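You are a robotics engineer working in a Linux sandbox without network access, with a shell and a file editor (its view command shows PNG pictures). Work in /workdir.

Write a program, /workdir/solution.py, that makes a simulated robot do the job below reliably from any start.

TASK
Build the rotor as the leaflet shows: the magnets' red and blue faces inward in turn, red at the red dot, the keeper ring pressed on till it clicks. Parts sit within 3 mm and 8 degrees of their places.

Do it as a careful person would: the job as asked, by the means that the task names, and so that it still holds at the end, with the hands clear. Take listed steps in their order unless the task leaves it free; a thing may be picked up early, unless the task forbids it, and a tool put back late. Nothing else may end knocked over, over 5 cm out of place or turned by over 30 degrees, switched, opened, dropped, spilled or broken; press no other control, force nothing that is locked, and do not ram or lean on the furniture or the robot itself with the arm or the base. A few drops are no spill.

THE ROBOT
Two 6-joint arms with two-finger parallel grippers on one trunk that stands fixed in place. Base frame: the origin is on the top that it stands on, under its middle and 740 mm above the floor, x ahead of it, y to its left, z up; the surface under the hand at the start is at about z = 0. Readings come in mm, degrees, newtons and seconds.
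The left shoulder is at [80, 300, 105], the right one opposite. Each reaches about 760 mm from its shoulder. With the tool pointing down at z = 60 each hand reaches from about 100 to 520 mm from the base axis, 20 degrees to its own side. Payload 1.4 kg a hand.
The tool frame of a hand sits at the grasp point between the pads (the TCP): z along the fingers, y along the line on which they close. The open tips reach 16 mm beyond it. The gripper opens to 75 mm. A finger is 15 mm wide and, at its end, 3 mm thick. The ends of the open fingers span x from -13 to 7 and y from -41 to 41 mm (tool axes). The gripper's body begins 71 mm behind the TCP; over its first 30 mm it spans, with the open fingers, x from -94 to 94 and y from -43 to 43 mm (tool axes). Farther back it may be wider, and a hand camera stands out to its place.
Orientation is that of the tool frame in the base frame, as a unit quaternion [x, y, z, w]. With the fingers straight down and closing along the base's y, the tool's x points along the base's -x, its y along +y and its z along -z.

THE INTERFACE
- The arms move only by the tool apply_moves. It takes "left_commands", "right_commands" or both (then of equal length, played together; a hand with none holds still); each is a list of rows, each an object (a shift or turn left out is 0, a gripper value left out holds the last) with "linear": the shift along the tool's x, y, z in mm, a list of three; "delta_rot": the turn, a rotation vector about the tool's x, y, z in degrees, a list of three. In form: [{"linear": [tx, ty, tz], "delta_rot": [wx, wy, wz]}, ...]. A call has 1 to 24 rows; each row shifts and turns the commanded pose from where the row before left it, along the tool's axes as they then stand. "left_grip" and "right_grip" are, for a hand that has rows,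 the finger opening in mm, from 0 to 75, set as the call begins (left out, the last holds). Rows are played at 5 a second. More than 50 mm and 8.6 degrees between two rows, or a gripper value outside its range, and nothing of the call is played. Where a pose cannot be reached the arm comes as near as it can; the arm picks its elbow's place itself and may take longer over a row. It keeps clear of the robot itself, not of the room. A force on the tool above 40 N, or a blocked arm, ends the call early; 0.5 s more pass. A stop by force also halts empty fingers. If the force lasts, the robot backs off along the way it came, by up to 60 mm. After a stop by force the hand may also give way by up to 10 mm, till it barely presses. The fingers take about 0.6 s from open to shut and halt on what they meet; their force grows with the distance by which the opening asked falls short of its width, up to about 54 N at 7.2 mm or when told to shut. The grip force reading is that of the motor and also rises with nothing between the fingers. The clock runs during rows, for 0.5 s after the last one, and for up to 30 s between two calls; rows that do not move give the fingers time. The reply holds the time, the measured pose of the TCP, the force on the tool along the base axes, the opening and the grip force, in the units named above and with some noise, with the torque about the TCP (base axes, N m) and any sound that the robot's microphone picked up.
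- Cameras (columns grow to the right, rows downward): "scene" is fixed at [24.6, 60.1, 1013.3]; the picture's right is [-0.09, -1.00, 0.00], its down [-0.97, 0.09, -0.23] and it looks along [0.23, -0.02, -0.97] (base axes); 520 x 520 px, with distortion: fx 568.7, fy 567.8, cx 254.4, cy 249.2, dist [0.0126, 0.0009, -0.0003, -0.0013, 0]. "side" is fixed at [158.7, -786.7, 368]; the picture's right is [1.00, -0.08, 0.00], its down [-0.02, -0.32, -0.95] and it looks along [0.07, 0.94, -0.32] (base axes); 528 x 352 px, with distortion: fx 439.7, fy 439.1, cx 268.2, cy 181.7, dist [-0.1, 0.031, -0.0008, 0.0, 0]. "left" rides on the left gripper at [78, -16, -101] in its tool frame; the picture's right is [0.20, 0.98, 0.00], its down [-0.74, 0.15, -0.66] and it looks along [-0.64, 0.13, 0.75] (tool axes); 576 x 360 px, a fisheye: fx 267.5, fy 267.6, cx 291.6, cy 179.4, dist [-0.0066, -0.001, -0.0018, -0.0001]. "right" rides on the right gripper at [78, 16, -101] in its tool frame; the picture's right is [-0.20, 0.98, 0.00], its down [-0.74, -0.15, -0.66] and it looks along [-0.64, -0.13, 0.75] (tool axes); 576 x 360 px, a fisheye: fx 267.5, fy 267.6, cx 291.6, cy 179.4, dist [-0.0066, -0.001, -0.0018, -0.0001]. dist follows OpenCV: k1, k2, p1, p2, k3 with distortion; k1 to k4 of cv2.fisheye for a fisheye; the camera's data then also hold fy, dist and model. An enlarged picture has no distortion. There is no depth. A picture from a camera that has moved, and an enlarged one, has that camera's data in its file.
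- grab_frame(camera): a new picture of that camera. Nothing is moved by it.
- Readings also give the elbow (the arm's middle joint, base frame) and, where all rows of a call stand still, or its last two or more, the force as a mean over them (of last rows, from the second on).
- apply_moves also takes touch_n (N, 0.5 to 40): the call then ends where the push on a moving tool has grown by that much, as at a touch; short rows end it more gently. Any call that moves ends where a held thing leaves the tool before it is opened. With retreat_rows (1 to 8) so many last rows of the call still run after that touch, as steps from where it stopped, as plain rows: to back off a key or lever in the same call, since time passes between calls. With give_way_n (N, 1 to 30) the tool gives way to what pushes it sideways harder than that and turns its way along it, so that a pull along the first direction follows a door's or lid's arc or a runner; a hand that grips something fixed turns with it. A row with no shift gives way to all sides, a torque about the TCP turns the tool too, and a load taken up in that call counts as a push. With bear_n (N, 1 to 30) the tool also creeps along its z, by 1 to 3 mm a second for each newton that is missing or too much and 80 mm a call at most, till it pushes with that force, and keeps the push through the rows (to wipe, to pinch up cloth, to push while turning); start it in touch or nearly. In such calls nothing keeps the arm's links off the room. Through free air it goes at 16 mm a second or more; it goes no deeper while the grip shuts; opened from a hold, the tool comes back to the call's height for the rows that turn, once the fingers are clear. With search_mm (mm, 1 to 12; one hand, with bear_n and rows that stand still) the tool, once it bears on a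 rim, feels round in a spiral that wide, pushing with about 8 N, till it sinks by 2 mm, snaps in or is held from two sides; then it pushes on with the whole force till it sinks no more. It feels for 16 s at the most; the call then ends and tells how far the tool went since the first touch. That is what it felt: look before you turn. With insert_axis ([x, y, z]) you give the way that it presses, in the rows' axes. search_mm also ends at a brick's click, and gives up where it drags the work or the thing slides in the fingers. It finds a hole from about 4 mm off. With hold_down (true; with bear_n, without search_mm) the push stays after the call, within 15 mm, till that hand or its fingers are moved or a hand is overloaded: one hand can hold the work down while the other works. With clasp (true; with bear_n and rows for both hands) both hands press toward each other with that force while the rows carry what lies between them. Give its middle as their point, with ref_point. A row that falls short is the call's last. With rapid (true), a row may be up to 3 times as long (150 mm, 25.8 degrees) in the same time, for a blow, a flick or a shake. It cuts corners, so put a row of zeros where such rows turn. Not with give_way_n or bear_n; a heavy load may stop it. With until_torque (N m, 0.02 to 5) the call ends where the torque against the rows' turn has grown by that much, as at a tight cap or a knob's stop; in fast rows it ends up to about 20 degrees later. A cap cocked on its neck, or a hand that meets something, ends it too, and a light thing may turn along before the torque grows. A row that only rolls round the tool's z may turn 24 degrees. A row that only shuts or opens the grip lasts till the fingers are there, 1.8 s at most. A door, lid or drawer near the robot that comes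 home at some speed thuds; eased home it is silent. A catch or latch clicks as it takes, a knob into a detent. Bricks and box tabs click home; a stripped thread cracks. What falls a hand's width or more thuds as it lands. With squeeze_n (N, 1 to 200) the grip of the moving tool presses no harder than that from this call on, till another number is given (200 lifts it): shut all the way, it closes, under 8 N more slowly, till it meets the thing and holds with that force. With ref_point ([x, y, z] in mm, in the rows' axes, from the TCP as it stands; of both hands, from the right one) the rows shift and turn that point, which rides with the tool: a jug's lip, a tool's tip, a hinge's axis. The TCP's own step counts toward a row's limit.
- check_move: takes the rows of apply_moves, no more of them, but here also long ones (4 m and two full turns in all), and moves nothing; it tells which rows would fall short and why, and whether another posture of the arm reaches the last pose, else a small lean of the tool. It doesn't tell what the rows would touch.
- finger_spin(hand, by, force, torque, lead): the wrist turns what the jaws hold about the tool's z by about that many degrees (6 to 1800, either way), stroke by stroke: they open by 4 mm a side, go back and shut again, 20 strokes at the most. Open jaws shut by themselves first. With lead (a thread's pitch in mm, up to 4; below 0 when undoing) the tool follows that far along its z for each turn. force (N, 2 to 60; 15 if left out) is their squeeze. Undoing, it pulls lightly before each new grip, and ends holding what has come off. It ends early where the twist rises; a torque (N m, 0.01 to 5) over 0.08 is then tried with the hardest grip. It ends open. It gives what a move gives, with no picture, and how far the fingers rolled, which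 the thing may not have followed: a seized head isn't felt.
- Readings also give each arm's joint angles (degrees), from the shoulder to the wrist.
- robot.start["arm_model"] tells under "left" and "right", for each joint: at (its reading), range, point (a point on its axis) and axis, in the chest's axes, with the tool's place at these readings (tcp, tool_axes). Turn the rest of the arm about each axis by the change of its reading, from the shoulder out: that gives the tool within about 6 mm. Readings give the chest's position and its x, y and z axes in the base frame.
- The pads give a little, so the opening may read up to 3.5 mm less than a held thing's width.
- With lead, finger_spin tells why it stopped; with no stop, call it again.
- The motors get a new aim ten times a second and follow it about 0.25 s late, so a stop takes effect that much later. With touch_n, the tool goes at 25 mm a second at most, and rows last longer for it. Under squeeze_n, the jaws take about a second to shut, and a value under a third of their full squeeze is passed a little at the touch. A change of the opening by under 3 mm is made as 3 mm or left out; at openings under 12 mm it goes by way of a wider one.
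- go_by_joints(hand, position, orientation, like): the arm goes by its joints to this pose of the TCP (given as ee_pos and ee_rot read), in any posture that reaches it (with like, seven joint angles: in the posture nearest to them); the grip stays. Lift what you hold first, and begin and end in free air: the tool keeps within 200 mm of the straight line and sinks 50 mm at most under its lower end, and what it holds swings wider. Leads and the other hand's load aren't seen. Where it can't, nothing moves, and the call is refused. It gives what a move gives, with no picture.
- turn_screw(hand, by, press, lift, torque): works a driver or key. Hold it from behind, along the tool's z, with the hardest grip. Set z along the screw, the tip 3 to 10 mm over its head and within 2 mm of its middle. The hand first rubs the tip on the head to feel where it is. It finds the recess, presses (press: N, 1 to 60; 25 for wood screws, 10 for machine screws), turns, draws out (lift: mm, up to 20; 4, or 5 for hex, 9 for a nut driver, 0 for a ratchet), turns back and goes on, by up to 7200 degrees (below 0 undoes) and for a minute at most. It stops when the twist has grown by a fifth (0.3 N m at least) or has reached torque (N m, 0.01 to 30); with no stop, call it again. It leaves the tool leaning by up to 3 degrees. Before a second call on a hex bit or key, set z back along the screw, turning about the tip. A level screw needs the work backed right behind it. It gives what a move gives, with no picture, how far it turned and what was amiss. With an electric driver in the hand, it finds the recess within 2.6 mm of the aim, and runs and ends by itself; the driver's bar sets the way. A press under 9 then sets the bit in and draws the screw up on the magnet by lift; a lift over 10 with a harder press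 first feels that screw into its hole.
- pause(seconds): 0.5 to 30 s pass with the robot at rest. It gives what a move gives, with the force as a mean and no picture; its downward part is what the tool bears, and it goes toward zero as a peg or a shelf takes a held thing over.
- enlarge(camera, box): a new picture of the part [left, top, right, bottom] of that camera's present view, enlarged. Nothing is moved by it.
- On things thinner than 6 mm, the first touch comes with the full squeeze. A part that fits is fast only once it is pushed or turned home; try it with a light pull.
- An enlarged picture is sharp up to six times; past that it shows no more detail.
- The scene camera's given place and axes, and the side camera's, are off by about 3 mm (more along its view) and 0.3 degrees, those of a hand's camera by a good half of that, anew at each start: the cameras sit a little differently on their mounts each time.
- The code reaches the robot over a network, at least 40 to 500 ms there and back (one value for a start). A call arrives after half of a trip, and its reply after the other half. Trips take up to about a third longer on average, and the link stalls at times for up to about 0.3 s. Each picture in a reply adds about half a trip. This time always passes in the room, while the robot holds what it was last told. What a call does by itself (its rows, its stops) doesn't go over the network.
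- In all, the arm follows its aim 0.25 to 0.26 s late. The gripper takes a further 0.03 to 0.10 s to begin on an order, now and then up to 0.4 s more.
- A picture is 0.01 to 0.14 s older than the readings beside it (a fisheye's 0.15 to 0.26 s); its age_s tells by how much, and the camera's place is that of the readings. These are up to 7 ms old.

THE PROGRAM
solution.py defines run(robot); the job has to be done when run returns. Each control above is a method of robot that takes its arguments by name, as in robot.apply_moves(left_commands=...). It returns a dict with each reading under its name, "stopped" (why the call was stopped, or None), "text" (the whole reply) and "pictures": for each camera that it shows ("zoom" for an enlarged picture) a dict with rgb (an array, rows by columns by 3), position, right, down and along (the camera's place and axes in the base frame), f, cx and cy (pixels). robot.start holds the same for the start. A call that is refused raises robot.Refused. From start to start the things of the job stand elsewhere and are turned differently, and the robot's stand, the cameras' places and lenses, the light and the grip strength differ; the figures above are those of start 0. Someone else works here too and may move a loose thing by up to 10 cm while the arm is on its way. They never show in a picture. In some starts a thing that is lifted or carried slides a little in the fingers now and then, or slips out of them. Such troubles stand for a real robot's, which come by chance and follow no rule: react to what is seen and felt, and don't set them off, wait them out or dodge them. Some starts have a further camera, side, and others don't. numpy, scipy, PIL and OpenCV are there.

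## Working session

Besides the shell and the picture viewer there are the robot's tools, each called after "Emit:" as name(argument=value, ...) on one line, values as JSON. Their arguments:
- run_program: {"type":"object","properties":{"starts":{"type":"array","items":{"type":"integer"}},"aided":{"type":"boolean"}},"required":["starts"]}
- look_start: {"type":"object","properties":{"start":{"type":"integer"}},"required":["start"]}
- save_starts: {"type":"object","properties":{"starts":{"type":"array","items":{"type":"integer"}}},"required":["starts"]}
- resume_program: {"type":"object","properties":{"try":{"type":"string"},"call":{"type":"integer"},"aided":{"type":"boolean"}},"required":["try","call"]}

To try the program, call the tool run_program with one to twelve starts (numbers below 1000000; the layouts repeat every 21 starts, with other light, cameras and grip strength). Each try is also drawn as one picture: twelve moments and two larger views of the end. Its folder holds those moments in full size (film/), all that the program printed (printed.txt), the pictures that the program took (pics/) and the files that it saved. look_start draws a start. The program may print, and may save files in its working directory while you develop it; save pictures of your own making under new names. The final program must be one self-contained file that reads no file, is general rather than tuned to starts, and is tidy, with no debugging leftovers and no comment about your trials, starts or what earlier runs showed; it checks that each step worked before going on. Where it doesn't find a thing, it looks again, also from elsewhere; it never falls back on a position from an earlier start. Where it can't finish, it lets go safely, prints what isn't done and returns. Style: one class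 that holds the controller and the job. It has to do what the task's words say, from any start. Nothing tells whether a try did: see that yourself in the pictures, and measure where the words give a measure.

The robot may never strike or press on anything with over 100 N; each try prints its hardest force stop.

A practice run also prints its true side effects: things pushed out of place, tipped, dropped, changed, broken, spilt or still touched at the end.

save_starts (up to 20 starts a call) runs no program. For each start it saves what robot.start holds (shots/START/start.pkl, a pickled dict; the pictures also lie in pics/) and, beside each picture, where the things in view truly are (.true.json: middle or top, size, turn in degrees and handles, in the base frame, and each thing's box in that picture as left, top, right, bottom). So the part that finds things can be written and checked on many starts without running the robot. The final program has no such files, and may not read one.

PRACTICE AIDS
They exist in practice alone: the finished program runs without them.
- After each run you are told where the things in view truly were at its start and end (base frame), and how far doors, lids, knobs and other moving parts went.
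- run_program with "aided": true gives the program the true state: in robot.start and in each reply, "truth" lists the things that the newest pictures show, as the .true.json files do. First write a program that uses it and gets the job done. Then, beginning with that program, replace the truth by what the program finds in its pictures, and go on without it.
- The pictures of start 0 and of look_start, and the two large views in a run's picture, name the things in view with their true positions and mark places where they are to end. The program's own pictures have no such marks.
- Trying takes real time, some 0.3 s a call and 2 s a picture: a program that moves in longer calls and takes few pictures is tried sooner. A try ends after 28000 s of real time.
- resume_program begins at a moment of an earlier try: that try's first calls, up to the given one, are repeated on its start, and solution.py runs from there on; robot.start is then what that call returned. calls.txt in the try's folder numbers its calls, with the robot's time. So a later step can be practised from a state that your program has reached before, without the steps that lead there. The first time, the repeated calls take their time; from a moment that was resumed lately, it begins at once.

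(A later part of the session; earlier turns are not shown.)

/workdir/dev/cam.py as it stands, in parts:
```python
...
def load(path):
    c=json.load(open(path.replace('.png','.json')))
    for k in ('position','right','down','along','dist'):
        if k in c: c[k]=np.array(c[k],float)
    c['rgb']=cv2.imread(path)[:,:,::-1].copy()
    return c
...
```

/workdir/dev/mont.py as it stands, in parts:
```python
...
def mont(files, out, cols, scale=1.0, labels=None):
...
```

Emit:
run_program(starts=[41,61,62,63,64,65,66,67,68,69,70,71])

```text
start 41: the program ran to its end; ended at 645 s after 440 calls; force stops 0; side effects: none; picture: runs/033_start41/film.png
truly, at the start (base frame, mm): steel rotor ring middle [423.0, 237.0, 15.0], turned -161.0 degrees; rotor magnet middle [235.0, 335.0, 20.0], turned -90.0 degrees; rotor magnet middle [235.0, 295.0, 20.0], turned -90.0 degrees; rotor magnet middle [235.0, 255.0, 20.0], turned 90.0 degrees; rotor magnet middle [235.0, 215.0, 20.0], turned -90.0 degrees; rotor magnet middle [235.0, 175.0, 20.0], turned 90.0 degrees; rotor magnet middle [235.0, -115.0, 20.0], turned 90.0 degrees; rotor magnet middle [235.0, -155.0, 20.0], turned 90.0 degrees; rotor magnet middle [235.0, -195.0, 20.0], turned -90.0 degrees; rotor magnet middle [235.0, -235.0, 20.0], turned 90.0 degrees; rotor magnet middle [235.0, -275.0, 20.0], turned -90.0 degrees; keeper ring middle [400.0, -209.0, 6.0], turned 75.0 degrees; leaflet middle [652.0, 43.0, 133.0], turned -95.0 degrees
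truly, at the end (base frame, mm): steel rotor ring middle [320.0, 30.0, 25.0], turned 165.0 degrees; rotor magnet middle [305.0, 74.0, 25.0], turned -162.0 degrees; rotor magnet middle [334.0, -15.0, 25.0], turned -162.0 degrees; rotor magnet middle [282.0, 58.0, 25.0], turned 55.0 degrees; rotor magnet middle [367.0, 30.0, 25.0], turned -90.0 degrees; rotor magnet middle [334.0, 75.0, 25.0], turned -17.0 degrees; rotor magnet middle [358.0, 2.0, 25.0], turned 54.0 degrees; rotor magnet middle [305.0, -15.0, 25.0], turned -17.0 degrees; rotor magnet middle [358.0, 58.0, 25.0], turned 126.0 degrees; rotor magnet middle [281.0, 2.0, 25.0], turned 126.0 degrees; keeper ring middle [320.0, 30.0, 40.0], turned 96.0 degrees
The rotor is built.

start 61: the program ran to its end; ended at 522 s after 371 calls; force stops 0; side effects: none; picture: runs/033_start61/film.png
truly, at the start (base frame, mm): steel rotor ring middle [387.0, 201.0, 15.0], turned 70.0 degrees; rotor magnet middle [235.0, 335.0, 20.0], turned -90.0 degrees; rotor magnet middle [235.0, 295.0, 20.0], turned -90.0 degrees; rotor magnet middle [235.0, 255.0, 20.0], turned 90.0 degrees; rotor magnet middle [235.0, 215.0, 20.0], turned -90.0 degrees; rotor magnet middle [235.0, 175.0, 20.0], turned 90.0 degrees; rotor magnet middle [235.0, -115.0, 20.0], turned 90.0 degrees; rotor magnet middle [235.0, -155.0, 20.0], turned 90.0 degrees; rotor magnet middle [235.0, -195.0, 20.0], turned -90.0 degrees; rotor magnet middle [235.0, -235.0, 20.0], turned 90.0 degrees; rotor magnet middle [235.0, -275.0, 20.0], turned -90.0 degrees; keeper ring middle [373.0, -232.0, 6.0], turned 15.0 degrees; leaflet middle [641.0, 165.0, 133.0], turned -92.0 degrees
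truly, at the end (base frame, mm): steel rotor ring middle [320.0, 30.0, 25.0], turned 43.0 degrees; rotor magnet middle [358.0, 58.0, 25.0], turned 127.0 degrees; rotor magnet middle [305.0, 75.0, 25.0], turned -162.0 degrees; rotor magnet middle [335.0, 75.0, 25.0], turned -18.0 degrees; rotor magnet middle [367.0, 30.0, 25.0], turned -90.0 degrees; rotor magnet middle [282.0, 58.0, 25.0], turned 54.0 degrees; rotor magnet middle [359.0, 2.0, 25.0], turned 54.0 degrees; rotor magnet middle [305.0, -15.0, 25.0], turned -19.0 degrees; rotor magnet middle [273.0, 30.0, 25.0], turned -90.0 degrees; rotor magnet middle [282.0, 2.0, 25.0], turned 126.0 degrees; rotor magnet middle [335.0, -15.0, 25.0], turned -162.0 degrees; keeper ring middle [320.0, 30.0, 40.0], turned 25.0 degrees; long axle middle [235.0, -965.0, 101.0], turned -90.0 degrees
The rotor is built.

start 62: the program ran to its end; ended at 552 s after 417 calls; force stops 0; side effects: none; picture: runs/033_start62/film.png
truly, at the start (base frame, mm): steel rotor ring middle [423.0, 237.0, 15.0], turned -161.0 degrees; rotor magnet middle [235.0, 335.0, 20.0], turned -90.0 degrees; rotor magnet middle [235.0, 295.0, 20.0], turned -90.0 degrees; rotor magnet middle [235.0, 255.0, 20.0], turned 90.0 degrees; rotor magnet middle [235.0, 215.0, 20.0], turned -90.0 degrees; rotor magnet middle [235.0, 175.0, 20.0], turned 90.0 degrees; rotor magnet middle [235.0, -115.0, 20.0], turned 90.0 degrees; rotor magnet middle [235.0, -155.0, 20.0], turned 90.0 degrees; rotor magnet middle [235.0, -195.0, 20.0], turned -90.0 degrees; rotor magnet middle [235.0, -235.0, 20.0], turned 90.0 degrees; rotor magnet middle [235.0, -275.0, 20.0], turned -90.0 degrees; keeper ring middle [400.0, -209.0, 6.0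], turned 75.0 degrees; leaflet middle [652.0, 43.0, 133.0], turned -95.0 degrees
truly, at the end (base frame, mm): steel rotor ring middle [320.0, 30.0, 25.0], turned 167.0 degrees; rotor magnet middle [335.0, -15.0, 25.0], turned -162.0 degrees; rotor magnet middle [367.0, 30.0, 25.0], turned -89.0 degrees; rotor magnet middle [335.0, 75.0, 25.0], turned -18.0 degrees; rotor magnet middle [358.0, 2.0, 25.0], turned 55.0 degrees; rotor magnet middle [305.0, -15.0, 25.0], turned -18.0 degrees; rotor magnet middle [273.0, 30.0, 25.0], turned -91.0 degrees; rotor magnet middle [358.0, 58.0, 25.0], turned 127.0 degrees; rotor magnet middle [282.0, 2.0, 25.0], turned 126.0 degrees; keeper ring middle [320.0, 30.0, 40.0], turned 94.0 degrees
The rotor is built.

start 63: the program ran to its end; ended at 600 s after 386 calls; force stops 0; side effects: none; picture: runs/033_start63/film.png
truly, at the start (base frame, mm): steel rotor ring middle [379.0, 299.0, 15.0], turned 144.0 degrees; rotor magnet middle [235.0, 335.0, 20.0], turned -90.0 degrees; rotor magnet middle [235.0, 295.0, 20.0], turned -90.0 degrees; rotor magnet middle [235.0, 255.0, 20.0], turned 90.0 degrees; rotor magnet middle [235.0, 215.0, 20.0], turned -90.0 degrees; rotor magnet middle [235.0, 175.0, 20.0], turned 90.0 degrees; rotor magnet middle [235.0, -115.0, 20.0], turned 90.0 degrees; rotor magnet middle [235.0, -155.0, 20.0], turned 90.0 degrees; rotor magnet middle [235.0, -195.0, 20.0], turned -90.0 degrees; rotor magnet middle [235.0, -235.0, 20.0], turned 90.0 degrees; rotor magnet middle [235.0, -275.0, 20.0], turned -90.0 degrees; keeper ring middle [363.0, -204.0, 6.0], turned 174.0 degrees; leaflet middle [576.0, -59.0, 133.0], turned -98.0 degrees
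truly, at the end (base frame, mm): steel rotor ring middle [320.0, 30.0, 25.0], turned 104.0 degrees; rotor magnet middle [305.0, 75.0, 25.0], turned -162.0 degrees; rotor magnet middle [358.0, 58.0, 25.0], turned 126.0 degrees; rotor magnet middle [334.0, 75.0, 25.0], turned -18.0 degrees; rotor magnet middle [367.0, 30.0, 25.0], turned -90.0 degrees; rotor magnet middle [282.0, 57.0, 25.0], turned 55.0 degrees; rotor magnet middle [358.0, 3.0, 25.0], turned 54.0 degrees; rotor magnet middle [305.0, -15.0, 25.0], turned -18.0 degrees; rotor magnet middle [335.0, -14.0, 25.0], turned -162.0 degrees; rotor magnet middle [282.0, 2.0, 25.0], turned 127.0 degrees; keeper ring middle [320.0, 30.0, 40.0], turned -168.0 degrees; long axle middle [235.0, -965.0, 101.0], turned -90.0 degrees
The rotor is built.

start 64: the program ran to its end; ended at 665 s after 403 calls; force stops 0; side effects: none; picture: runs/033_start64/film.png
truly, at the start (base frame, mm): steel rotor ring middle [383.0, 314.0, 15.0], turned -47.0 degrees; rotor magnet middle [235.0, 385.0, 20.0], turned -90.0 degrees; rotor magnet middle [235.0, 345.0, 20.0], turned -90.0 degrees; rotor magnet middle [235.0, 305.0, 20.0], turned 90.0 degrees; rotor magnet middle [235.0, 265.0, 20.0], turned -90.0 degrees; rotor magnet middle [235.0, 225.0, 20.0], turned 90.0 degrees; rotor magnet middle [235.0, -65.0, 20.0], turned 90.0 degrees; rotor magnet middle [235.0, -105.0, 20.0], turned 90.0 degrees; rotor magnet middle [235.0, -145.0, 20.0], turned -90.0 degrees; rotor magnet middle [235.0, -185.0, 20.0], turned 90.0 degrees; rotor magnet middle [235.0, -225.0, 20.0], turned -90.0 degrees; keeper ring middle [368.0, -128.0, 6.0], turned 34.0 degrees; leaflet middle [586.0, -23.0, 133.0],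 turned -84.0 degrees
truly, at the end (base frame, mm): steel rotor ring middle [320.0, 80.0, 25.0], turned -94.0 degrees; rotor magnet middle [335.0, 35.0, 25.0], turned -163.0 degrees; rotor magnet middle [306.0, 125.0, 25.0], turned -162.0 degrees; rotor magnet middle [282.0, 108.0, 25.0], turned 54.0 degrees; rotor magnet middle [334.0, 125.0, 25.0], turned -18.0 degrees; rotor magnet middle [367.0, 80.0, 25.0], turned -90.0 degrees; rotor magnet middle [358.0, 108.0, 25.0], turned 126.0 degrees; rotor magnet middle [358.0, 52.0, 25.0], turned 53.0 degrees; rotor magnet middle [273.0, 80.0, 25.0], turned -90.0 degrees; rotor magnet middle [306.0, 35.0, 25.0], turned -18.0 degrees; rotor magnet middle [282.0, 52.0, 25.0], turned 125.0 degrees; keeper ring middle [320.0, 80.0, 40.0], turned 75.0 degrees; long axle middle [235.0, -915.0, 101.0], turned -90.0 degrees
The rotor is built.

start 65: the program ran to its end; ended at 737 s after 464 calls; force stops 0; side effects: none; picture: runs/033_start65/film.png
truly, at the start (base frame, mm): steel rotor ring middle [396.0, 283.0, 15.0], turned 35.0 degrees; rotor magnet middle [235.0, 335.0, 20.0], turned -90.0 degrees; rotor magnet middle [235.0, 295.0, 20.0], turned -90.0 degrees; rotor magnet middle [235.0, 255.0, 20.0], turned 90.0 degrees; rotor magnet middle [235.0, 215.0, 20.0], turned -90.0 degrees; rotor magnet middle [235.0, 175.0, 20.0], turned 90.0 degrees; rotor magnet middle [235.0, -115.0, 20.0], turned 90.0 degrees; rotor magnet middle [235.0, -155.0, 20.0], turned 90.0 degrees; rotor magnet middle [235.0, -195.0, 20.0], turned -90.0 degrees; rotor magnet middle [235.0, -235.0, 20.0], turned 90.0 degrees; rotor magnet middle [235.0, -275.0, 20.0], turned -90.0 degrees; keeper ring middle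 [381.0, -209.0, 6.0], turned -125.0 degrees; leaflet middle [611.0, 14.0, 133.0], turned -92.0 degrees
truly, at the end (base frame, mm): steel rotor ring middle [320.0, 30.0, 25.0], turned 34.0 degrees; rotor magnet middle [358.0, 58.0, 25.0], turned 126.0 degrees; rotor magnet middle [358.0, 2.0, 25.0], turned 54.0 degrees; rotor magnet middle [334.0, 75.0, 25.0], turned -17.0 degrees; rotor magnet middle [305.0, 75.0, 25.0], turned -162.0 degrees; rotor magnet middle [282.0, 58.0, 25.0], turned 55.0 degrees; rotor magnet middle [282.0, 2.0, 25.0], turned 127.0 degrees; rotor magnet middle [306.0, -15.0, 25.0], turned -17.0 degrees; rotor magnet middle [273.0, 30.0, 25.0], turned -90.0 degrees; rotor magnet middle [367.0, 30.0, 25.0], turned -89.0 degrees; rotor magnet middle [335.0, -15.0, 25.0], turned -161.0 degrees; keeper ring middle [320.0, 30.0, 40.0], turned -106.0 degrees
The rotor is built.

start 66: the program ran to its end; ended at 493 s after 388 calls; force stops 0; side effects: none; picture: runs/033_start66/film.png
truly, at the start (base frame, mm): steel rotor ring middle [393.0, 279.0, 15.0], turned 171.0 degrees; rotor magnet middle [235.0, 385.0, 20.0], turned -90.0 degrees; rotor magnet middle [235.0, 345.0, 20.0], turned -90.0 degrees; rotor magnet middle [235.0, 305.0, 20.0], turned 90.0 degrees; rotor magnet middle [235.0, 265.0, 20.0], turned -90.0 degrees; rotor magnet middle [235.0, 225.0, 20.0], turned 90.0 degrees; rotor magnet middle [235.0, -65.0, 20.0], turned 90.0 degrees; rotor magnet middle [235.0, -105.0, 20.0], turned 90.0 degrees; rotor magnet middle [235.0, -145.0, 20.0], turned -90.0 degrees; rotor magnet middle [235.0, -185.0, 20.0], turned 90.0 degrees; rotor magnet middle [235.0, -225.0, 20.0], turned -90.0 degrees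; keeper ring middle [384.0, -113.0, 6.0], turned 59.0 degrees; leaflet middle [641.0, -6.0, 133.0], turned -81.0 degrees
truly, at the end (base frame, mm): steel rotor ring middle [320.0, 80.0, 25.0], turned 132.0 degrees; rotor magnet middle [335.0, 35.0, 25.0], turned -162.0 degrees; rotor magnet middle [306.0, 125.0, 25.0], turned -162.0 degrees; rotor magnet middle [282.0, 107.0, 25.0], turned 54.0 degrees; rotor magnet middle [335.0, 125.0, 25.0], turned -18.0 degrees; rotor magnet middle [367.0, 80.0, 25.0], turned -90.0 degrees; rotor magnet middle [358.0, 108.0, 25.0], turned 126.0 degrees; rotor magnet middle [358.0, 52.0, 25.0], turned 53.0 degrees; rotor magnet middle [273.0, 80.0, 25.0], turned -90.0 degrees; rotor magnet middle [305.0, 35.0, 25.0], turned -18.0 degrees; rotor magnet middle [282.0, 52.0, 25.0], turned 126.0 degrees; keeper ring middle [320.0, 80.0, 40.0], turned 101.0 degrees; long axle middle [235.0, -915.0, 101.0], turned -90.0 degrees
The rotor is built.

start 67: the program ran to its end; ended at 573 s after 433 calls; force stops 0; side effects: none; picture: runs/033_start67/film.png
truly, at the start (base frame, mm): steel rotor ring middle [405.0, 173.0, 15.0], turned 76.0 degrees; rotor magnet middle [235.0, 285.0, 20.0], turned -90.0 degrees; rotor magnet middle [235.0, 245.0, 20.0], turned -90.0 degrees; rotor magnet middle [235.0, 205.0, 20.0], turned 90.0 degrees; rotor magnet middle [235.0, 165.0, 20.0], turned -90.0 degrees; rotor magnet middle [235.0, 125.0, 20.0], turned 90.0 degrees; rotor magnet middle [235.0, -165.0, 20.0], turned 90.0 degrees; rotor magnet middle [235.0, -205.0, 20.0], turned 90.0 degrees; rotor magnet middle [235.0, -245.0, 20.0], turned -90.0 degrees; rotor magnet middle [235.0, -285.0, 20.0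], turned 90.0 degrees; rotor magnet middle [235.0, -325.0, 20.0], turned -90.0 degrees; keeper ring middle [383.0, -213.0, 6.0], turned 154.0 degrees; leaflet middle [627.0, -52.0, 133.0], turned -82.0 degrees
truly, at the end (base frame, mm): steel rotor ring middle [320.0, -20.0, 25.0], turned 52.0 degrees; rotor magnet middle [335.0, -65.0, 25.0], turned -162.0 degrees; rotor magnet middle [282.0, -48.0, 25.0], turned 126.0 degrees; rotor magnet middle [335.0, 25.0, 25.0], turned -18.0 degrees; rotor magnet middle [358.0, -48.0, 25.0], turned 55.0 degrees; rotor magnet middle [306.0, -65.0, 25.0], turned -18.0 degrees; rotor magnet middle [273.0, -20.0, 25.0], turned -90.0 degrees; rotor magnet middle [358.0, 8.0, 25.0], turned 126.0 degrees; rotor magnet middle [367.0, -20.0, 25.0], turned -90.0 degrees; keeper ring middle [320.0, -20.0, 40.0], turned 174.0 degrees
The rotor is built.

start 68: the program ran to its end; ended at 566 s after 421 calls; force stops 0; side effects: none; picture: runs/033_start68/film.png
truly, at the start (base frame, mm): steel rotor ring middle [391.0, 259.0, 15.0], turned -54.0 degrees; rotor magnet middle [235.0, 335.0, 20.0], turned -90.0 degrees; rotor magnet middle [235.0, 295.0, 20.0], turned -90.0 degrees; rotor magnet middle [235.0, 255.0, 20.0], turned 90.0 degrees; rotor magnet middle [235.0, 215.0, 20.0], turned -90.0 degrees; rotor magnet middle [235.0, 175.0, 20.0], turned 90.0 degrees; rotor magnet middle [235.0, -115.0, 20.0], turned 90.0 degrees; rotor magnet middle [235.0, -155.0, 20.0], turned 90.0 degrees; rotor magnet middle [235.0, -195.0, 20.0], turned -90.0 degrees; rotor magnet middle [235.0, -235.0, 20.0], turned 90.0 degrees; rotor magnet middle [235.0, -275.0, 20.0], turned -90.0 degrees; keeper ring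 middle [345.0, -175.0, 6.0], turned -110.0 degrees; leaflet middle [617.0, -69.0, 133.0], turned -94.0 degrees
truly, at the end (base frame, mm): steel rotor ring middle [320.0, 30.0, 25.0], turned -89.0 degrees; rotor magnet middle [358.0, 57.0, 25.0], turned 126.0 degrees; rotor magnet middle [358.0, 2.0, 25.0], turned 54.0 degrees; rotor magnet middle [335.0, 75.0, 25.0], turned -18.0 degrees; rotor magnet middle [305.0, 75.0, 25.0], turned -162.0 degrees; rotor magnet middle [282.0, 58.0, 25.0], turned 54.0 degrees; rotor magnet middle [282.0, 2.0, 25.0], turned 126.0 degrees; rotor magnet middle [305.0, -15.0, 25.0], turned -18.0 degrees; rotor magnet middle [273.0, 30.0, 25.0], turned -90.0 degrees; rotor magnet middle [367.0, 30.0, 25.0], turned -90.0 degrees; rotor magnet middle [334.0, -15.0, 25.0], turned -162.0 degrees; keeper ring middle [320.0, 30.0, 40.0], turned -98.0 degrees; long axle middle [235.0, -965.0, 101.0], turned -90.0 degrees
The rotor is built.

start 69: the program ran to its end; ended at 498 s after 404 calls; force stops 0; side effects: none; picture: runs/033_start69/film.png
truly, at the start (base frame, mm): steel rotor ring middle [414.0, 278.0, 15.0], turned -96.0 degrees; rotor magnet middle [235.0, 385.0, 20.0], turned -90.0 degrees; rotor magnet middle [235.0, 345.0, 20.0], turned -90.0 degrees; rotor magnet middle [235.0, 305.0, 20.0], turned 90.0 degrees; rotor magnet middle [235.0, 265.0, 20.0], turned -90.0 degrees; rotor magnet middle [235.0, 225.0, 20.0], turned 90.0 degrees; rotor magnet middle [235.0, -65.0, 20.0], turned 90.0 degrees; rotor magnet middle [235.0, -105.0, 20.0], turned 90.0 degrees; rotor magnet middle [235.0, -145.0, 20.0], turned -90.0 degrees; rotor magnet middle [235.0, -185.0, 20.0], turned 90.0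 degrees; rotor magnet middle [235.0, -225.0, 20.0], turned -90.0 degrees; keeper ring middle [459.0, -154.0, 6.0], turned -60.0 degrees; leaflet middle [644.0, 189.0, 133.0], turned -89.0 degrees
truly, at the end (base frame, mm): steel rotor ring middle [320.0, 80.0, 25.0], turned -136.0 degrees; rotor magnet middle [305.0, 125.0, 25.0], turned -162.0 degrees; rotor magnet middle [358.0, 108.0, 25.0], turned 127.0 degrees; rotor magnet middle [282.0, 108.0, 25.0], turned 54.0 degrees; rotor magnet middle [334.0, 125.0, 25.0], turned -18.0 degrees; rotor magnet middle [367.0, 80.0, 25.0], turned -90.0 degrees; rotor magnet middle [358.0, 52.0, 25.0], turned 54.0 degrees; rotor magnet middle [335.0, 35.0, 25.0], turned -161.0 degrees; rotor magnet middle [305.0, 35.0, 25.0], turned -18.0 degrees; rotor magnet middle [282.0, 52.0, 25.0], turned 126.0 degrees; keeper ring middle [320.0, 80.0, 40.0], turned -9.0 degrees; long axle middle [235.0, -915.0, 101.0], turned -90.0 degrees
The rotor is built.

start 70: the program ran to its end; ended at 483 s after 400 calls; force stops 0; side effects: none; picture: runs/033_start70/film.png
truly, at the start (base frame, mm): steel rotor ring middle [405.0, 254.0, 15.0], turned -159.0 degrees; rotor magnet middle [235.0, 335.0, 20.0], turned -90.0 degrees; rotor magnet middle [235.0, 295.0, 20.0], turned -90.0 degrees; rotor magnet middle [235.0, 255.0, 20.0], turned 90.0 degrees; rotor magnet middle [235.0, 215.0, 20.0], turned -90.0 degrees; rotor magnet middle [235.0, 175.0, 20.0], turned 90.0 degrees; rotor magnet middle [235.0, -115.0, 20.0], turned 90.0 degrees; rotor magnet middle [235.0, -155.0, 20.0], turned 90.0 degrees; rotor magnet middle [235.0, -195.0, 20.0], turned -90.0 degrees; rotor magnet middle [235.0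, -235.0, 20.0], turned 90.0 degrees; rotor magnet middle [235.0, -275.0, 20.0], turned -90.0 degrees; keeper ring middle [393.0, -185.0, 6.0], turned 82.0 degrees; leaflet middle [637.0, 61.0, 133.0], turned -79.0 degrees
truly, at the end (base frame, mm): steel rotor ring middle [320.0, 30.0, 25.0], turned 165.0 degrees; rotor magnet middle [358.0, 58.0, 25.0], turned 126.0 degrees; rotor magnet middle [306.0, 75.0, 25.0], turned -162.0 degrees; rotor magnet middle [335.0, 75.0, 25.0], turned -18.0 degrees; rotor magnet middle [367.0, 30.0, 25.0], turned -90.0 degrees; rotor magnet middle [358.0, 2.0, 25.0], turned 54.0 degrees; rotor magnet middle [305.0, -15.0, 25.0], turned -18.0 degrees; rotor magnet middle [281.0, 2.0, 25.0], turned 126.0 degrees; rotor magnet middle [334.0, -15.0, 25.0], turned -162.0 degrees; keeper ring middle [320.0, 30.0, 40.0], turned 98.0 degrees
The rotor is built.

start 71: the program ran to its end; ended at 508 s after 405 calls; force stops 0; side effects: none; picture: runs/033_start71/film.png
truly, at the start (base frame, mm): steel rotor ring middle [388.0, 207.0, 15.0], turned 104.0 degrees; rotor magnet middle [235.0, 285.0, 20.0], turned -90.0 degrees; rotor magnet middle [235.0, 245.0, 20.0], turned -90.0 degrees; rotor magnet middle [235.0, 205.0, 20.0], turned 90.0 degrees; rotor magnet middle [235.0, 165.0, 20.0], turned -90.0 degrees; rotor magnet middle [235.0, 125.0, 20.0], turned 90.0 degrees; rotor magnet middle [235.0, -165.0, 20.0], turned 90.0 degrees; rotor magnet middle [235.0, -205.0, 20.0], turned 90.0 degrees; rotor magnet middle [235.0, -245.0, 20.0], turned -90.0 degrees; rotor magnet middle [235.0, -285.0, 20.0], turned 90.0 degrees; rotor magnet middle [235.0, -325.0, 20.0], turned -90.0 degrees; keeper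 ring middle [356.0, -275.0, 6.0], turned 137.0 degrees; leaflet middle [577.0, -160.0, 133.0], turned -91.0 degrees
truly, at the end (base frame, mm): steel rotor ring middle [320.0, -20.0, 25.0], turned 77.0 degrees; rotor magnet middle [306.0, 25.0, 25.0], turned -163.0 degrees; rotor magnet middle [335.0, -64.0, 25.0], turned -162.0 degrees; rotor magnet middle [282.0, -48.0, 25.0], turned 126.0 degrees; rotor magnet middle [334.0, 25.0, 25.0], turned -18.0 degrees; rotor magnet middle [282.0, 8.0, 25.0], turned 54.0 degrees; rotor magnet middle [358.0, -48.0, 25.0], turned 54.0 degrees; rotor magnet middle [306.0, -65.0, 25.0], turned -18.0 degrees; rotor magnet middle [273.0, -20.0, 25.0], turned -90.0 degrees; rotor magnet middle [358.0, 8.0, 25.0], turned 127.0 degrees; rotor magnet middle [367.0, -20.0, 25.0], turned -90.0 degrees; keeper ring middle [320.0, -20.0, 40.0], turned 166.0 degrees
The rotor is built.
```

```bash
cd /workdir; cat dev/mont.py; for s in 41 61 62 63 64 65 66 67 68 69 70 71; do d=runs/033_start$s; echo "$s scene: $(ls $d/pics/*_scene.png | wc -l) total: $(ls $d/pics/*.png | wc -l) last: $(ls $d/pics/*_scene.png | tail -1 | xargs basename) | $(cat $d/printed.txt | tr '\n' ' ') | $(grep -ci 'thud' $d/calls.txt)"; done; ls runs/033_start41 runs/033_start41/film; head -5 runs/033_start41/calls.txt | cut -c1-250
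```

```text
import sys, cv2, numpy as np
def mont(files, out, cols, scale=1.0, labels=None):
    ims=[cv2.imread(f) if isinstance(f,str) else f for f in files]
    ims=[cv2.resize(i,None,fx=scale,fy=scale,interpolation=cv2.INTER_AREA if scale<1 else cv2.INTER_CUBIC) for i in ims]
    h=max(i.shape[0] for i in ims); w=max(i.shape[1] for i in ims)
    rows=(len(ims)+cols-1)//cols
    M=np.zeros((rows*h,cols*w,3),np.uint8)
    for k,i in enumerate(ims):
        r,c=divmod(k,cols); M[r*h:r*h+i.shape[0],c*w:c*w+i.shape[1]]=i
        if labels: cv2.putText(M,str(labels[k]),(c*w+4,r*h+16),0,0.5,(0,255,255),1)
    cv2.imwrite(out,M)
if __name__=='__main__':
    import os
    mont(sys.argv[4:],sys.argv[1],int(sys.argv[2]),float(sys.argv[3]),[os.path.basename(f) for f in sys.argv[4:]])
41 scene: 6 total: 157 last: 414_scene.png | The rotor is built.  | 0
61 scene: 7 total: 136 last: 364_scene.png | The rotor is built.  | 0
62 scene: 6 total: 143 last: 399_scene.png | The rotor is built.  | 0
63 scene: 6 total: 143 last: 391_scene.png | The rotor is built.  | 0
64 scene: 6 total: 141 last: 403_scene.png | The rotor is built.  | 0
65 scene: 8 total: 150 last: 450_scene.png | The rotor is built.  | 0
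66 scene: 6 total: 137 last: 390_scene.png | The rotor is built.  | 0
67 scene: 6 total: 153 last: 418_scene.png | The rotor is built.  | 0
68 scene: 6 total: 156 last: 426_scene.png | The rotor is built.  | 0
69 scene: 6 total: 143 last: 389_scene.png | The rotor is built.  | 0
70 scene: 6 total: 143 last: 393_scene.png | The rotor is built.  | 0
71 scene: 6 total: 147 last: 396_scene.png | The rotor is built.  | 0
runs/033_start41:
calls.txt
film
film.png
pics
printed.txt
solution.py

runs/033_start41/film:
00_0s.png
01_12s.png
02_52s.png
03_81s.png
04_118s.png
05_150s.png
06_217s.png
07_273s.png
08_382s.png
09_471s.png
10_602s.png
11_645s.png
1 2.8 s apply_moves
2 3.1 s grab_frame
3 3.9 s enlarge
4 4.4 s grab_frame
5 5.6 s enlarge
```

```bash
cd /workdir && python3 - <<'E'
import sys,glob,json,cv2,numpy as np,os
sys.path.insert(0,'dev')
from mont import mont
ys={41:30,61:30,62:30,63:30,64:80,65:30,66:80,67:-20,68:30,69:80,70:30,71:-20}
ims=[]
for s,y in ys.items():
    f=sorted(glob.glob(f'runs/033_start{s}/pics/*_scene.png'))[-1]
    im=cv2.imread(f)
    # locate the jig by a pinhole guess from start 0's camera, then by the white hub near it
    hsv=cv2.cvtColor(im,cv2.COLOR_BGR2HSV)
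    j=f[:-4]+'.json'
    if not os.path.exists(j): j=sorted(glob.glob(f'runs/033_start{s}/pics/*_scene.json'))[0]
    c=json.load(open(j))
    p=np.array([320,y,30.])-np.array(c['position'])
    u=c['cx']+c['f']*(p@c['right'])/(p@c['along']); v=c['cy']+c['f']*(p@c['down'])/(p@c['along'])
    u,v=int(u),int(v)
    ims.append(im[v-48:v+48,u-48:u+48])
mont(ims,'dev/m.png',4,3.6,list(ys))
E
for s in 61 65; do echo $s; ls runs/033_start$s/pics/*.png | xargs -n1 basename | sed 's/.png//' | tr '\n' ' ' | sed 's/_left/L/g;s/_right/R/g;s/_zoom/z/g;s/_scene/SCENE/g'; echo; done
```

```text
61
000L 000R 000SCENE 000_side 002SCENE 003z 004SCENE 005z 006SCENE 007z 010R 014L 016SCENE 019L 021L 032L 037L 043L 046L 048L 060z 061L 066z 067L 072L 074L 079L 080z 084L 086L 095z 096L 101z 102L 106L 109L 113L 114z 117L 119L 126z 127L 130z 131L 133z 134L 139L 143L 144z 149R 151R 158z 159R 164z 165R 167z 168R 172R 177R 178z 180R 182R 189z 190R 194z 195R 199R 203R 204z 208L 210L 217z 218L 220z 221L 225L 230L 231z 233L 235L 244z 245L 249z 250L 252z 253L 256z 257L 261L 265L 266z 270R 272R 278z 280R 284z 285R 287z 288R 292R 296R 297z 300R 302R 308z 309R 311z 312R 314z 315R 320R 324R 325z 330L 332L 338z 339L 342z 343L 348L 352L 353z 356SCENE 358R 360R 364SCENE 367R 369R 374R 379R 383R 385R 389R 392R 394L 399L 
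65
000L 000R 000SCENE 000_side 002SCENE 003z 004SCENE 005z 006SCENE 007z 010R 014L 017SCENE 020L 022L 034SCENE 037L 041SCENE 044L 046L 057L 061L 066L 070L 076L 083R 089R 100z 101R 105z 106R 110z 111R 115R 122R 123z 129L 131L 138z 139L 143z 144L 149L 153L 154z 157L 159L 167z 168L 172z 173L 177L 182L 183z 188R 191R 202z 203R 207z 208R 210z 211R 216R 222R 223z 226R 230R 235z 236R 241z 242R 246z 247R 249z 250R 253z 254R 258R 265R 266z 269L 272L 278z 279L 283z 284L 289L 293L 294z 296L 298L 305z 306L 310z 311L 315L 320L 321z 324R 328R 336z 337R 341z 342R 346R 348z 349R 353z 354R 359z 360R 364R 366z 367R 368z 369R 373R 380R 381z 384R 388R 398z 399R 404z 405R 409R 415R 416z 422L 424L 431z 432L 436z 437L 441L 446L 447z 450SCENE 452R 455R 466R 471R 475R 477R 482R 485R 489R 493R 496L 499L 
```

View /workdir/dev/m.png

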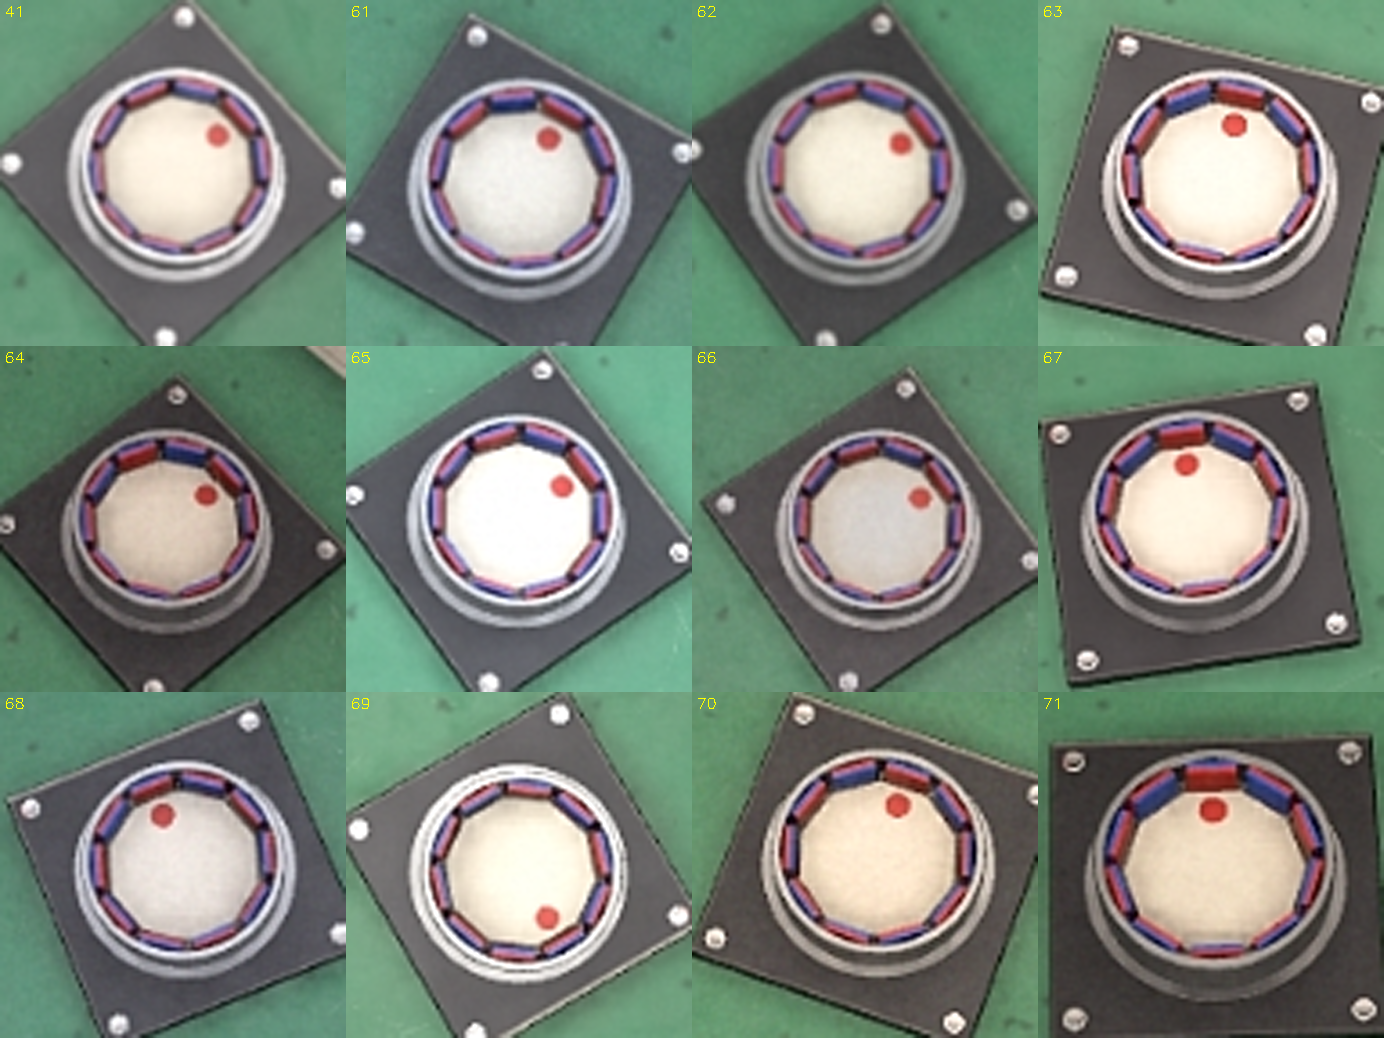

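```bash
cd /workdir && python3 - <<'E'
import sys
sys.path.insert(0,'dev')
from mont import mont
a='runs/033_start61/pics/'; b='runs/033_start65/pics/'
f=[a+'356_scene.png',a+'358_right.png',a+'360_right.png',a+'364_scene.png',b+'017_scene.png',b+'020_left.png',b+'022_left.png',b+'034_scene.png',b+'037_left.png',b+'041_scene.png',b+'044_left.png',b+'046_left.png']
mont(f,'dev/m2.png',4,0.7,[x.split('_start')[1].replace('/pics/',' ') for x in f])
E
sed -n 12,50p runs/033_start65/calls.txt | tr '\n' ';'; echo; sed -n 318,345p runs/033_start61/calls.txt | tr '\n' ';'
```

```text
12 22.2 s grab_frame;13 26.8 s apply_moves;14 27.2 s grab_frame;15 34.0 s apply_moves;16 34.3 s grab_frame;17 36.5 s apply_moves;18 36.9 s grab_frame;19 38.4 s apply_moves;20 41.0 s apply_moves;21 43.4 s apply_moves;22 45.5 s apply_moves;23 47.4 s apply_moves;24 48.9 s apply_moves;25 49.9 s go_by_joints;26 55.2 s apply_moves;27 55.6 s grab_frame;28 62.4 s apply_moves;29 62.7 s grab_frame;30 65.9 s apply_moves;31 71.0 s apply_moves;32 71.4 s grab_frame;33 77.4 s apply_moves;34 77.7 s grab_frame;35 79.8 s apply_moves;36 80.2 s grab_frame;37 82.8 s apply_moves;38 85.2 s apply_moves;39 88.0 s apply_moves;40 89.6 s apply_moves;41 91.0 s apply_moves;42 92.3 s apply_moves;43 95.8 s apply_moves;44 96.2 s grab_frame;45 98.1 s apply_moves;46 99.4 s apply_moves;47 100.6 s apply_moves;48 101.0 s grab_frame;49 102.4 s apply_moves;50 103.7 s apply_moves;
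318 429.4 s grab_frame;319 436.3 s apply_moves;320 436.5 s grab_frame;321 438.9 s apply_moves;322 439.1 s grab_frame;323 441.7 s apply_moves;324 443.6 s apply_moves;325 448.9 s apply_moves;326 449.1 s grab_frame;327 456.2 s apply_moves;328 457.1 s apply_moves;329 457.2 s grab_frame;330 459.4 s apply_moves;331 459.6 s grab_frame;332 461.9 s apply_moves;333 463.9 s apply_moves;334 466.8 s apply_moves;335 469.3 s apply_moves;336 469.5 s grab_frame;337 471.2 s apply_moves;338 472.2 s apply_moves;339 473.4 s apply_moves;340 473.5 s grab_frame;341 475.3 s apply_moves;342 477.0 s apply_moves;343 478.7 s apply_moves;344 478.9 s grab_frame;345 483.1 s apply_moves;
```

View /workdir/dev/m2.png

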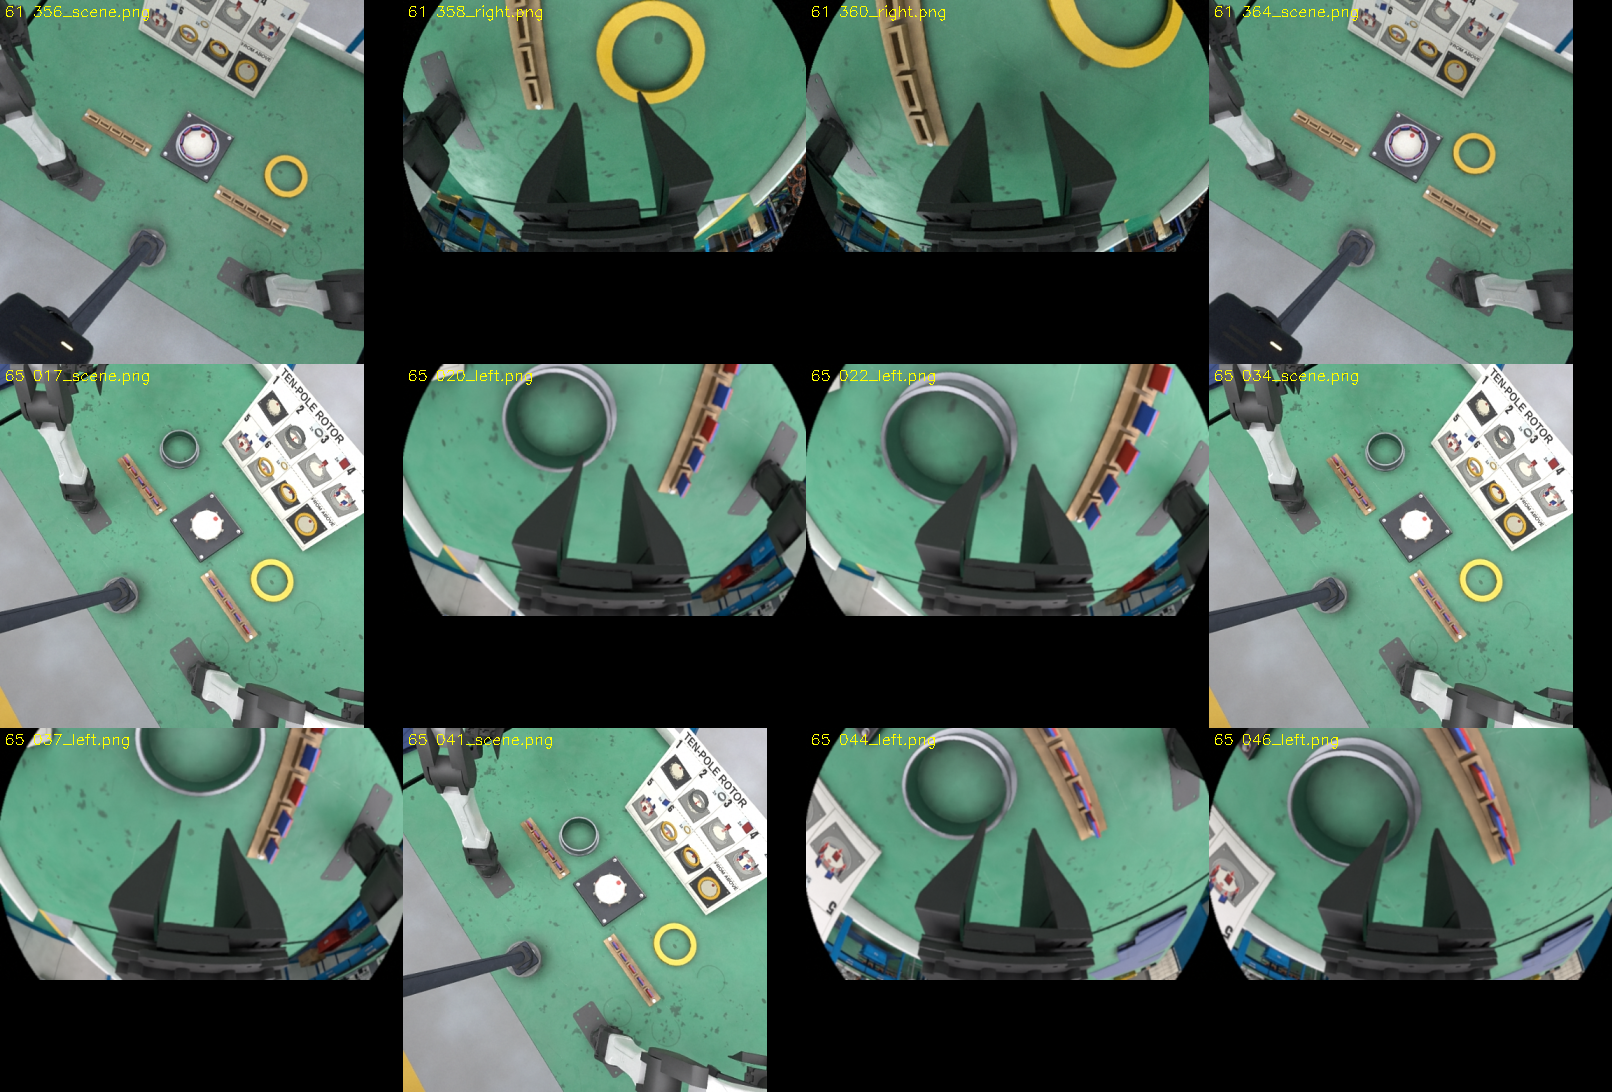

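```bash
cd /workdir && cat > solution.py <<'E'
def run(robot):
    print(robot.start.get('stopped'))
    print(robot.start['text'][:700])
E
```

```text
(no output)
```

Emit:
resume_program(try="033_start65", call=22)

```text
start 65: the program ran to its end; ended at 46 s after 0 calls; force stops 0; side effects: none; picture: runs/034_start65/film.png
truly, at the start (base frame, mm): steel rotor ring middle [396.0, 283.0, 15.0], turned 35.0 degrees; rotor magnet middle [235.0, 335.0, 20.0], turned -90.0 degrees; rotor magnet middle [235.0, 295.0, 20.0], turned -90.0 degrees; rotor magnet middle [235.0, 255.0, 20.0], turned 90.0 degrees; rotor magnet middle [235.0, 215.0, 20.0], turned -90.0 degrees; rotor magnet middle [235.0, 175.0, 20.0], turned 90.0 degrees; rotor magnet middle [235.0, -115.0, 20.0], turned 90.0 degrees; rotor magnet middle [235.0, -155.0, 20.0], turned 90.0 degrees; rotor magnet middle [235.0, -195.0, 20.0], turned -90.0 degrees; rotor magnet middle [235.0, -235.0, 20.0], turned 90.0 degrees; rotor magnet middle [235.0, -275.0, 20.0], turned -90.0 degrees; keeper ring middle [381.0, -209.0, 6.0], turned -125.0 degrees; leaflet middle [611.0, 14.0, 133.0], turned -92.0 degrees
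truly, at the end (base frame, mm): steel rotor ring middle [382.0, 282.0, 15.0], turned 34.0 degrees; rotor magnet middle [235.0, 335.0, 20.0], turned -90.0 degrees; rotor magnet middle [235.0, 295.0, 20.0], turned -90.0 degrees; rotor magnet middle [235.0, 255.0, 20.0], turned 90.0 degrees; rotor magnet middle [235.0, 215.0, 20.0], turned -90.0 degrees; rotor magnet middle [235.0, 175.0, 20.0], turned 90.0 degrees; rotor magnet middle [235.0, -115.0, 20.0], turned 90.0 degrees; rotor magnet middle [235.0, -155.0, 20.0], turned 90.0 degrees; rotor magnet middle [235.0, -195.0, 20.0], turned -90.0 degrees; rotor magnet middle [235.0, -235.0, 20.0], turned 90.0 degrees; rotor magnet middle [235.0, -275.0, 20.0], turned -90.0 degrees; keeper ring middle [381.0, -209.0, 6.0], turned -125.0 degrees; leaflet middle [611.0, 14.0, 133.0], turned -92.0 degrees
stopped in row 7 (left hand): the held thing left the tool; the commanded pose is now the measured one
time_s: 45.5
left_ee_pos: [343.4, 276.7, 67.6]
left_ee_rot: [-0.704, 0.71, 0.007, -0.025]
left_wrist_force: [-0.4, 0.4, -2.5]
left_moment: [0.05, -0.06, 0.0]
left_gripper_width: 0.0
left_gripper_force: 45.8
left_joint angles: [-4.9, 6.8, 0.0, 111.0, 65.0, 88.7, 84.6]
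left_elbow: [111.0, 303.8, 367.0]
right_ee_pos: [254.9, -520.1, 145.2]
right_ee_rot: [0.376, 0.926, -0.025, 0.011]
right_wrist_force: [-2.0, 3.0, -1.1]
right_moment: [-0.03, -0.06, 0.05]
right_gripper_width: 75.0
right_gripper_force: 0.0
right_joint angles: [-46.9, 12.4, 0.0, 85.9, 79.3, 92.1, -2.8]
right_elbow: [112.1, -356.0, 362.9]
left joints allow a turn about the tool's z of: [210.0, -30.0]
chest position: [0.0, 0.1, 105.0
```

```bash
cd /workdir && cp final_033.py solution.py && md5sum solution.py runs/033_start65/solution.py
```

```text
127540e762d46b3f75f112e03295a91e  solution.py
127540e762d46b3f75f112e03295a91e  runs/033_start65/solution.py
```

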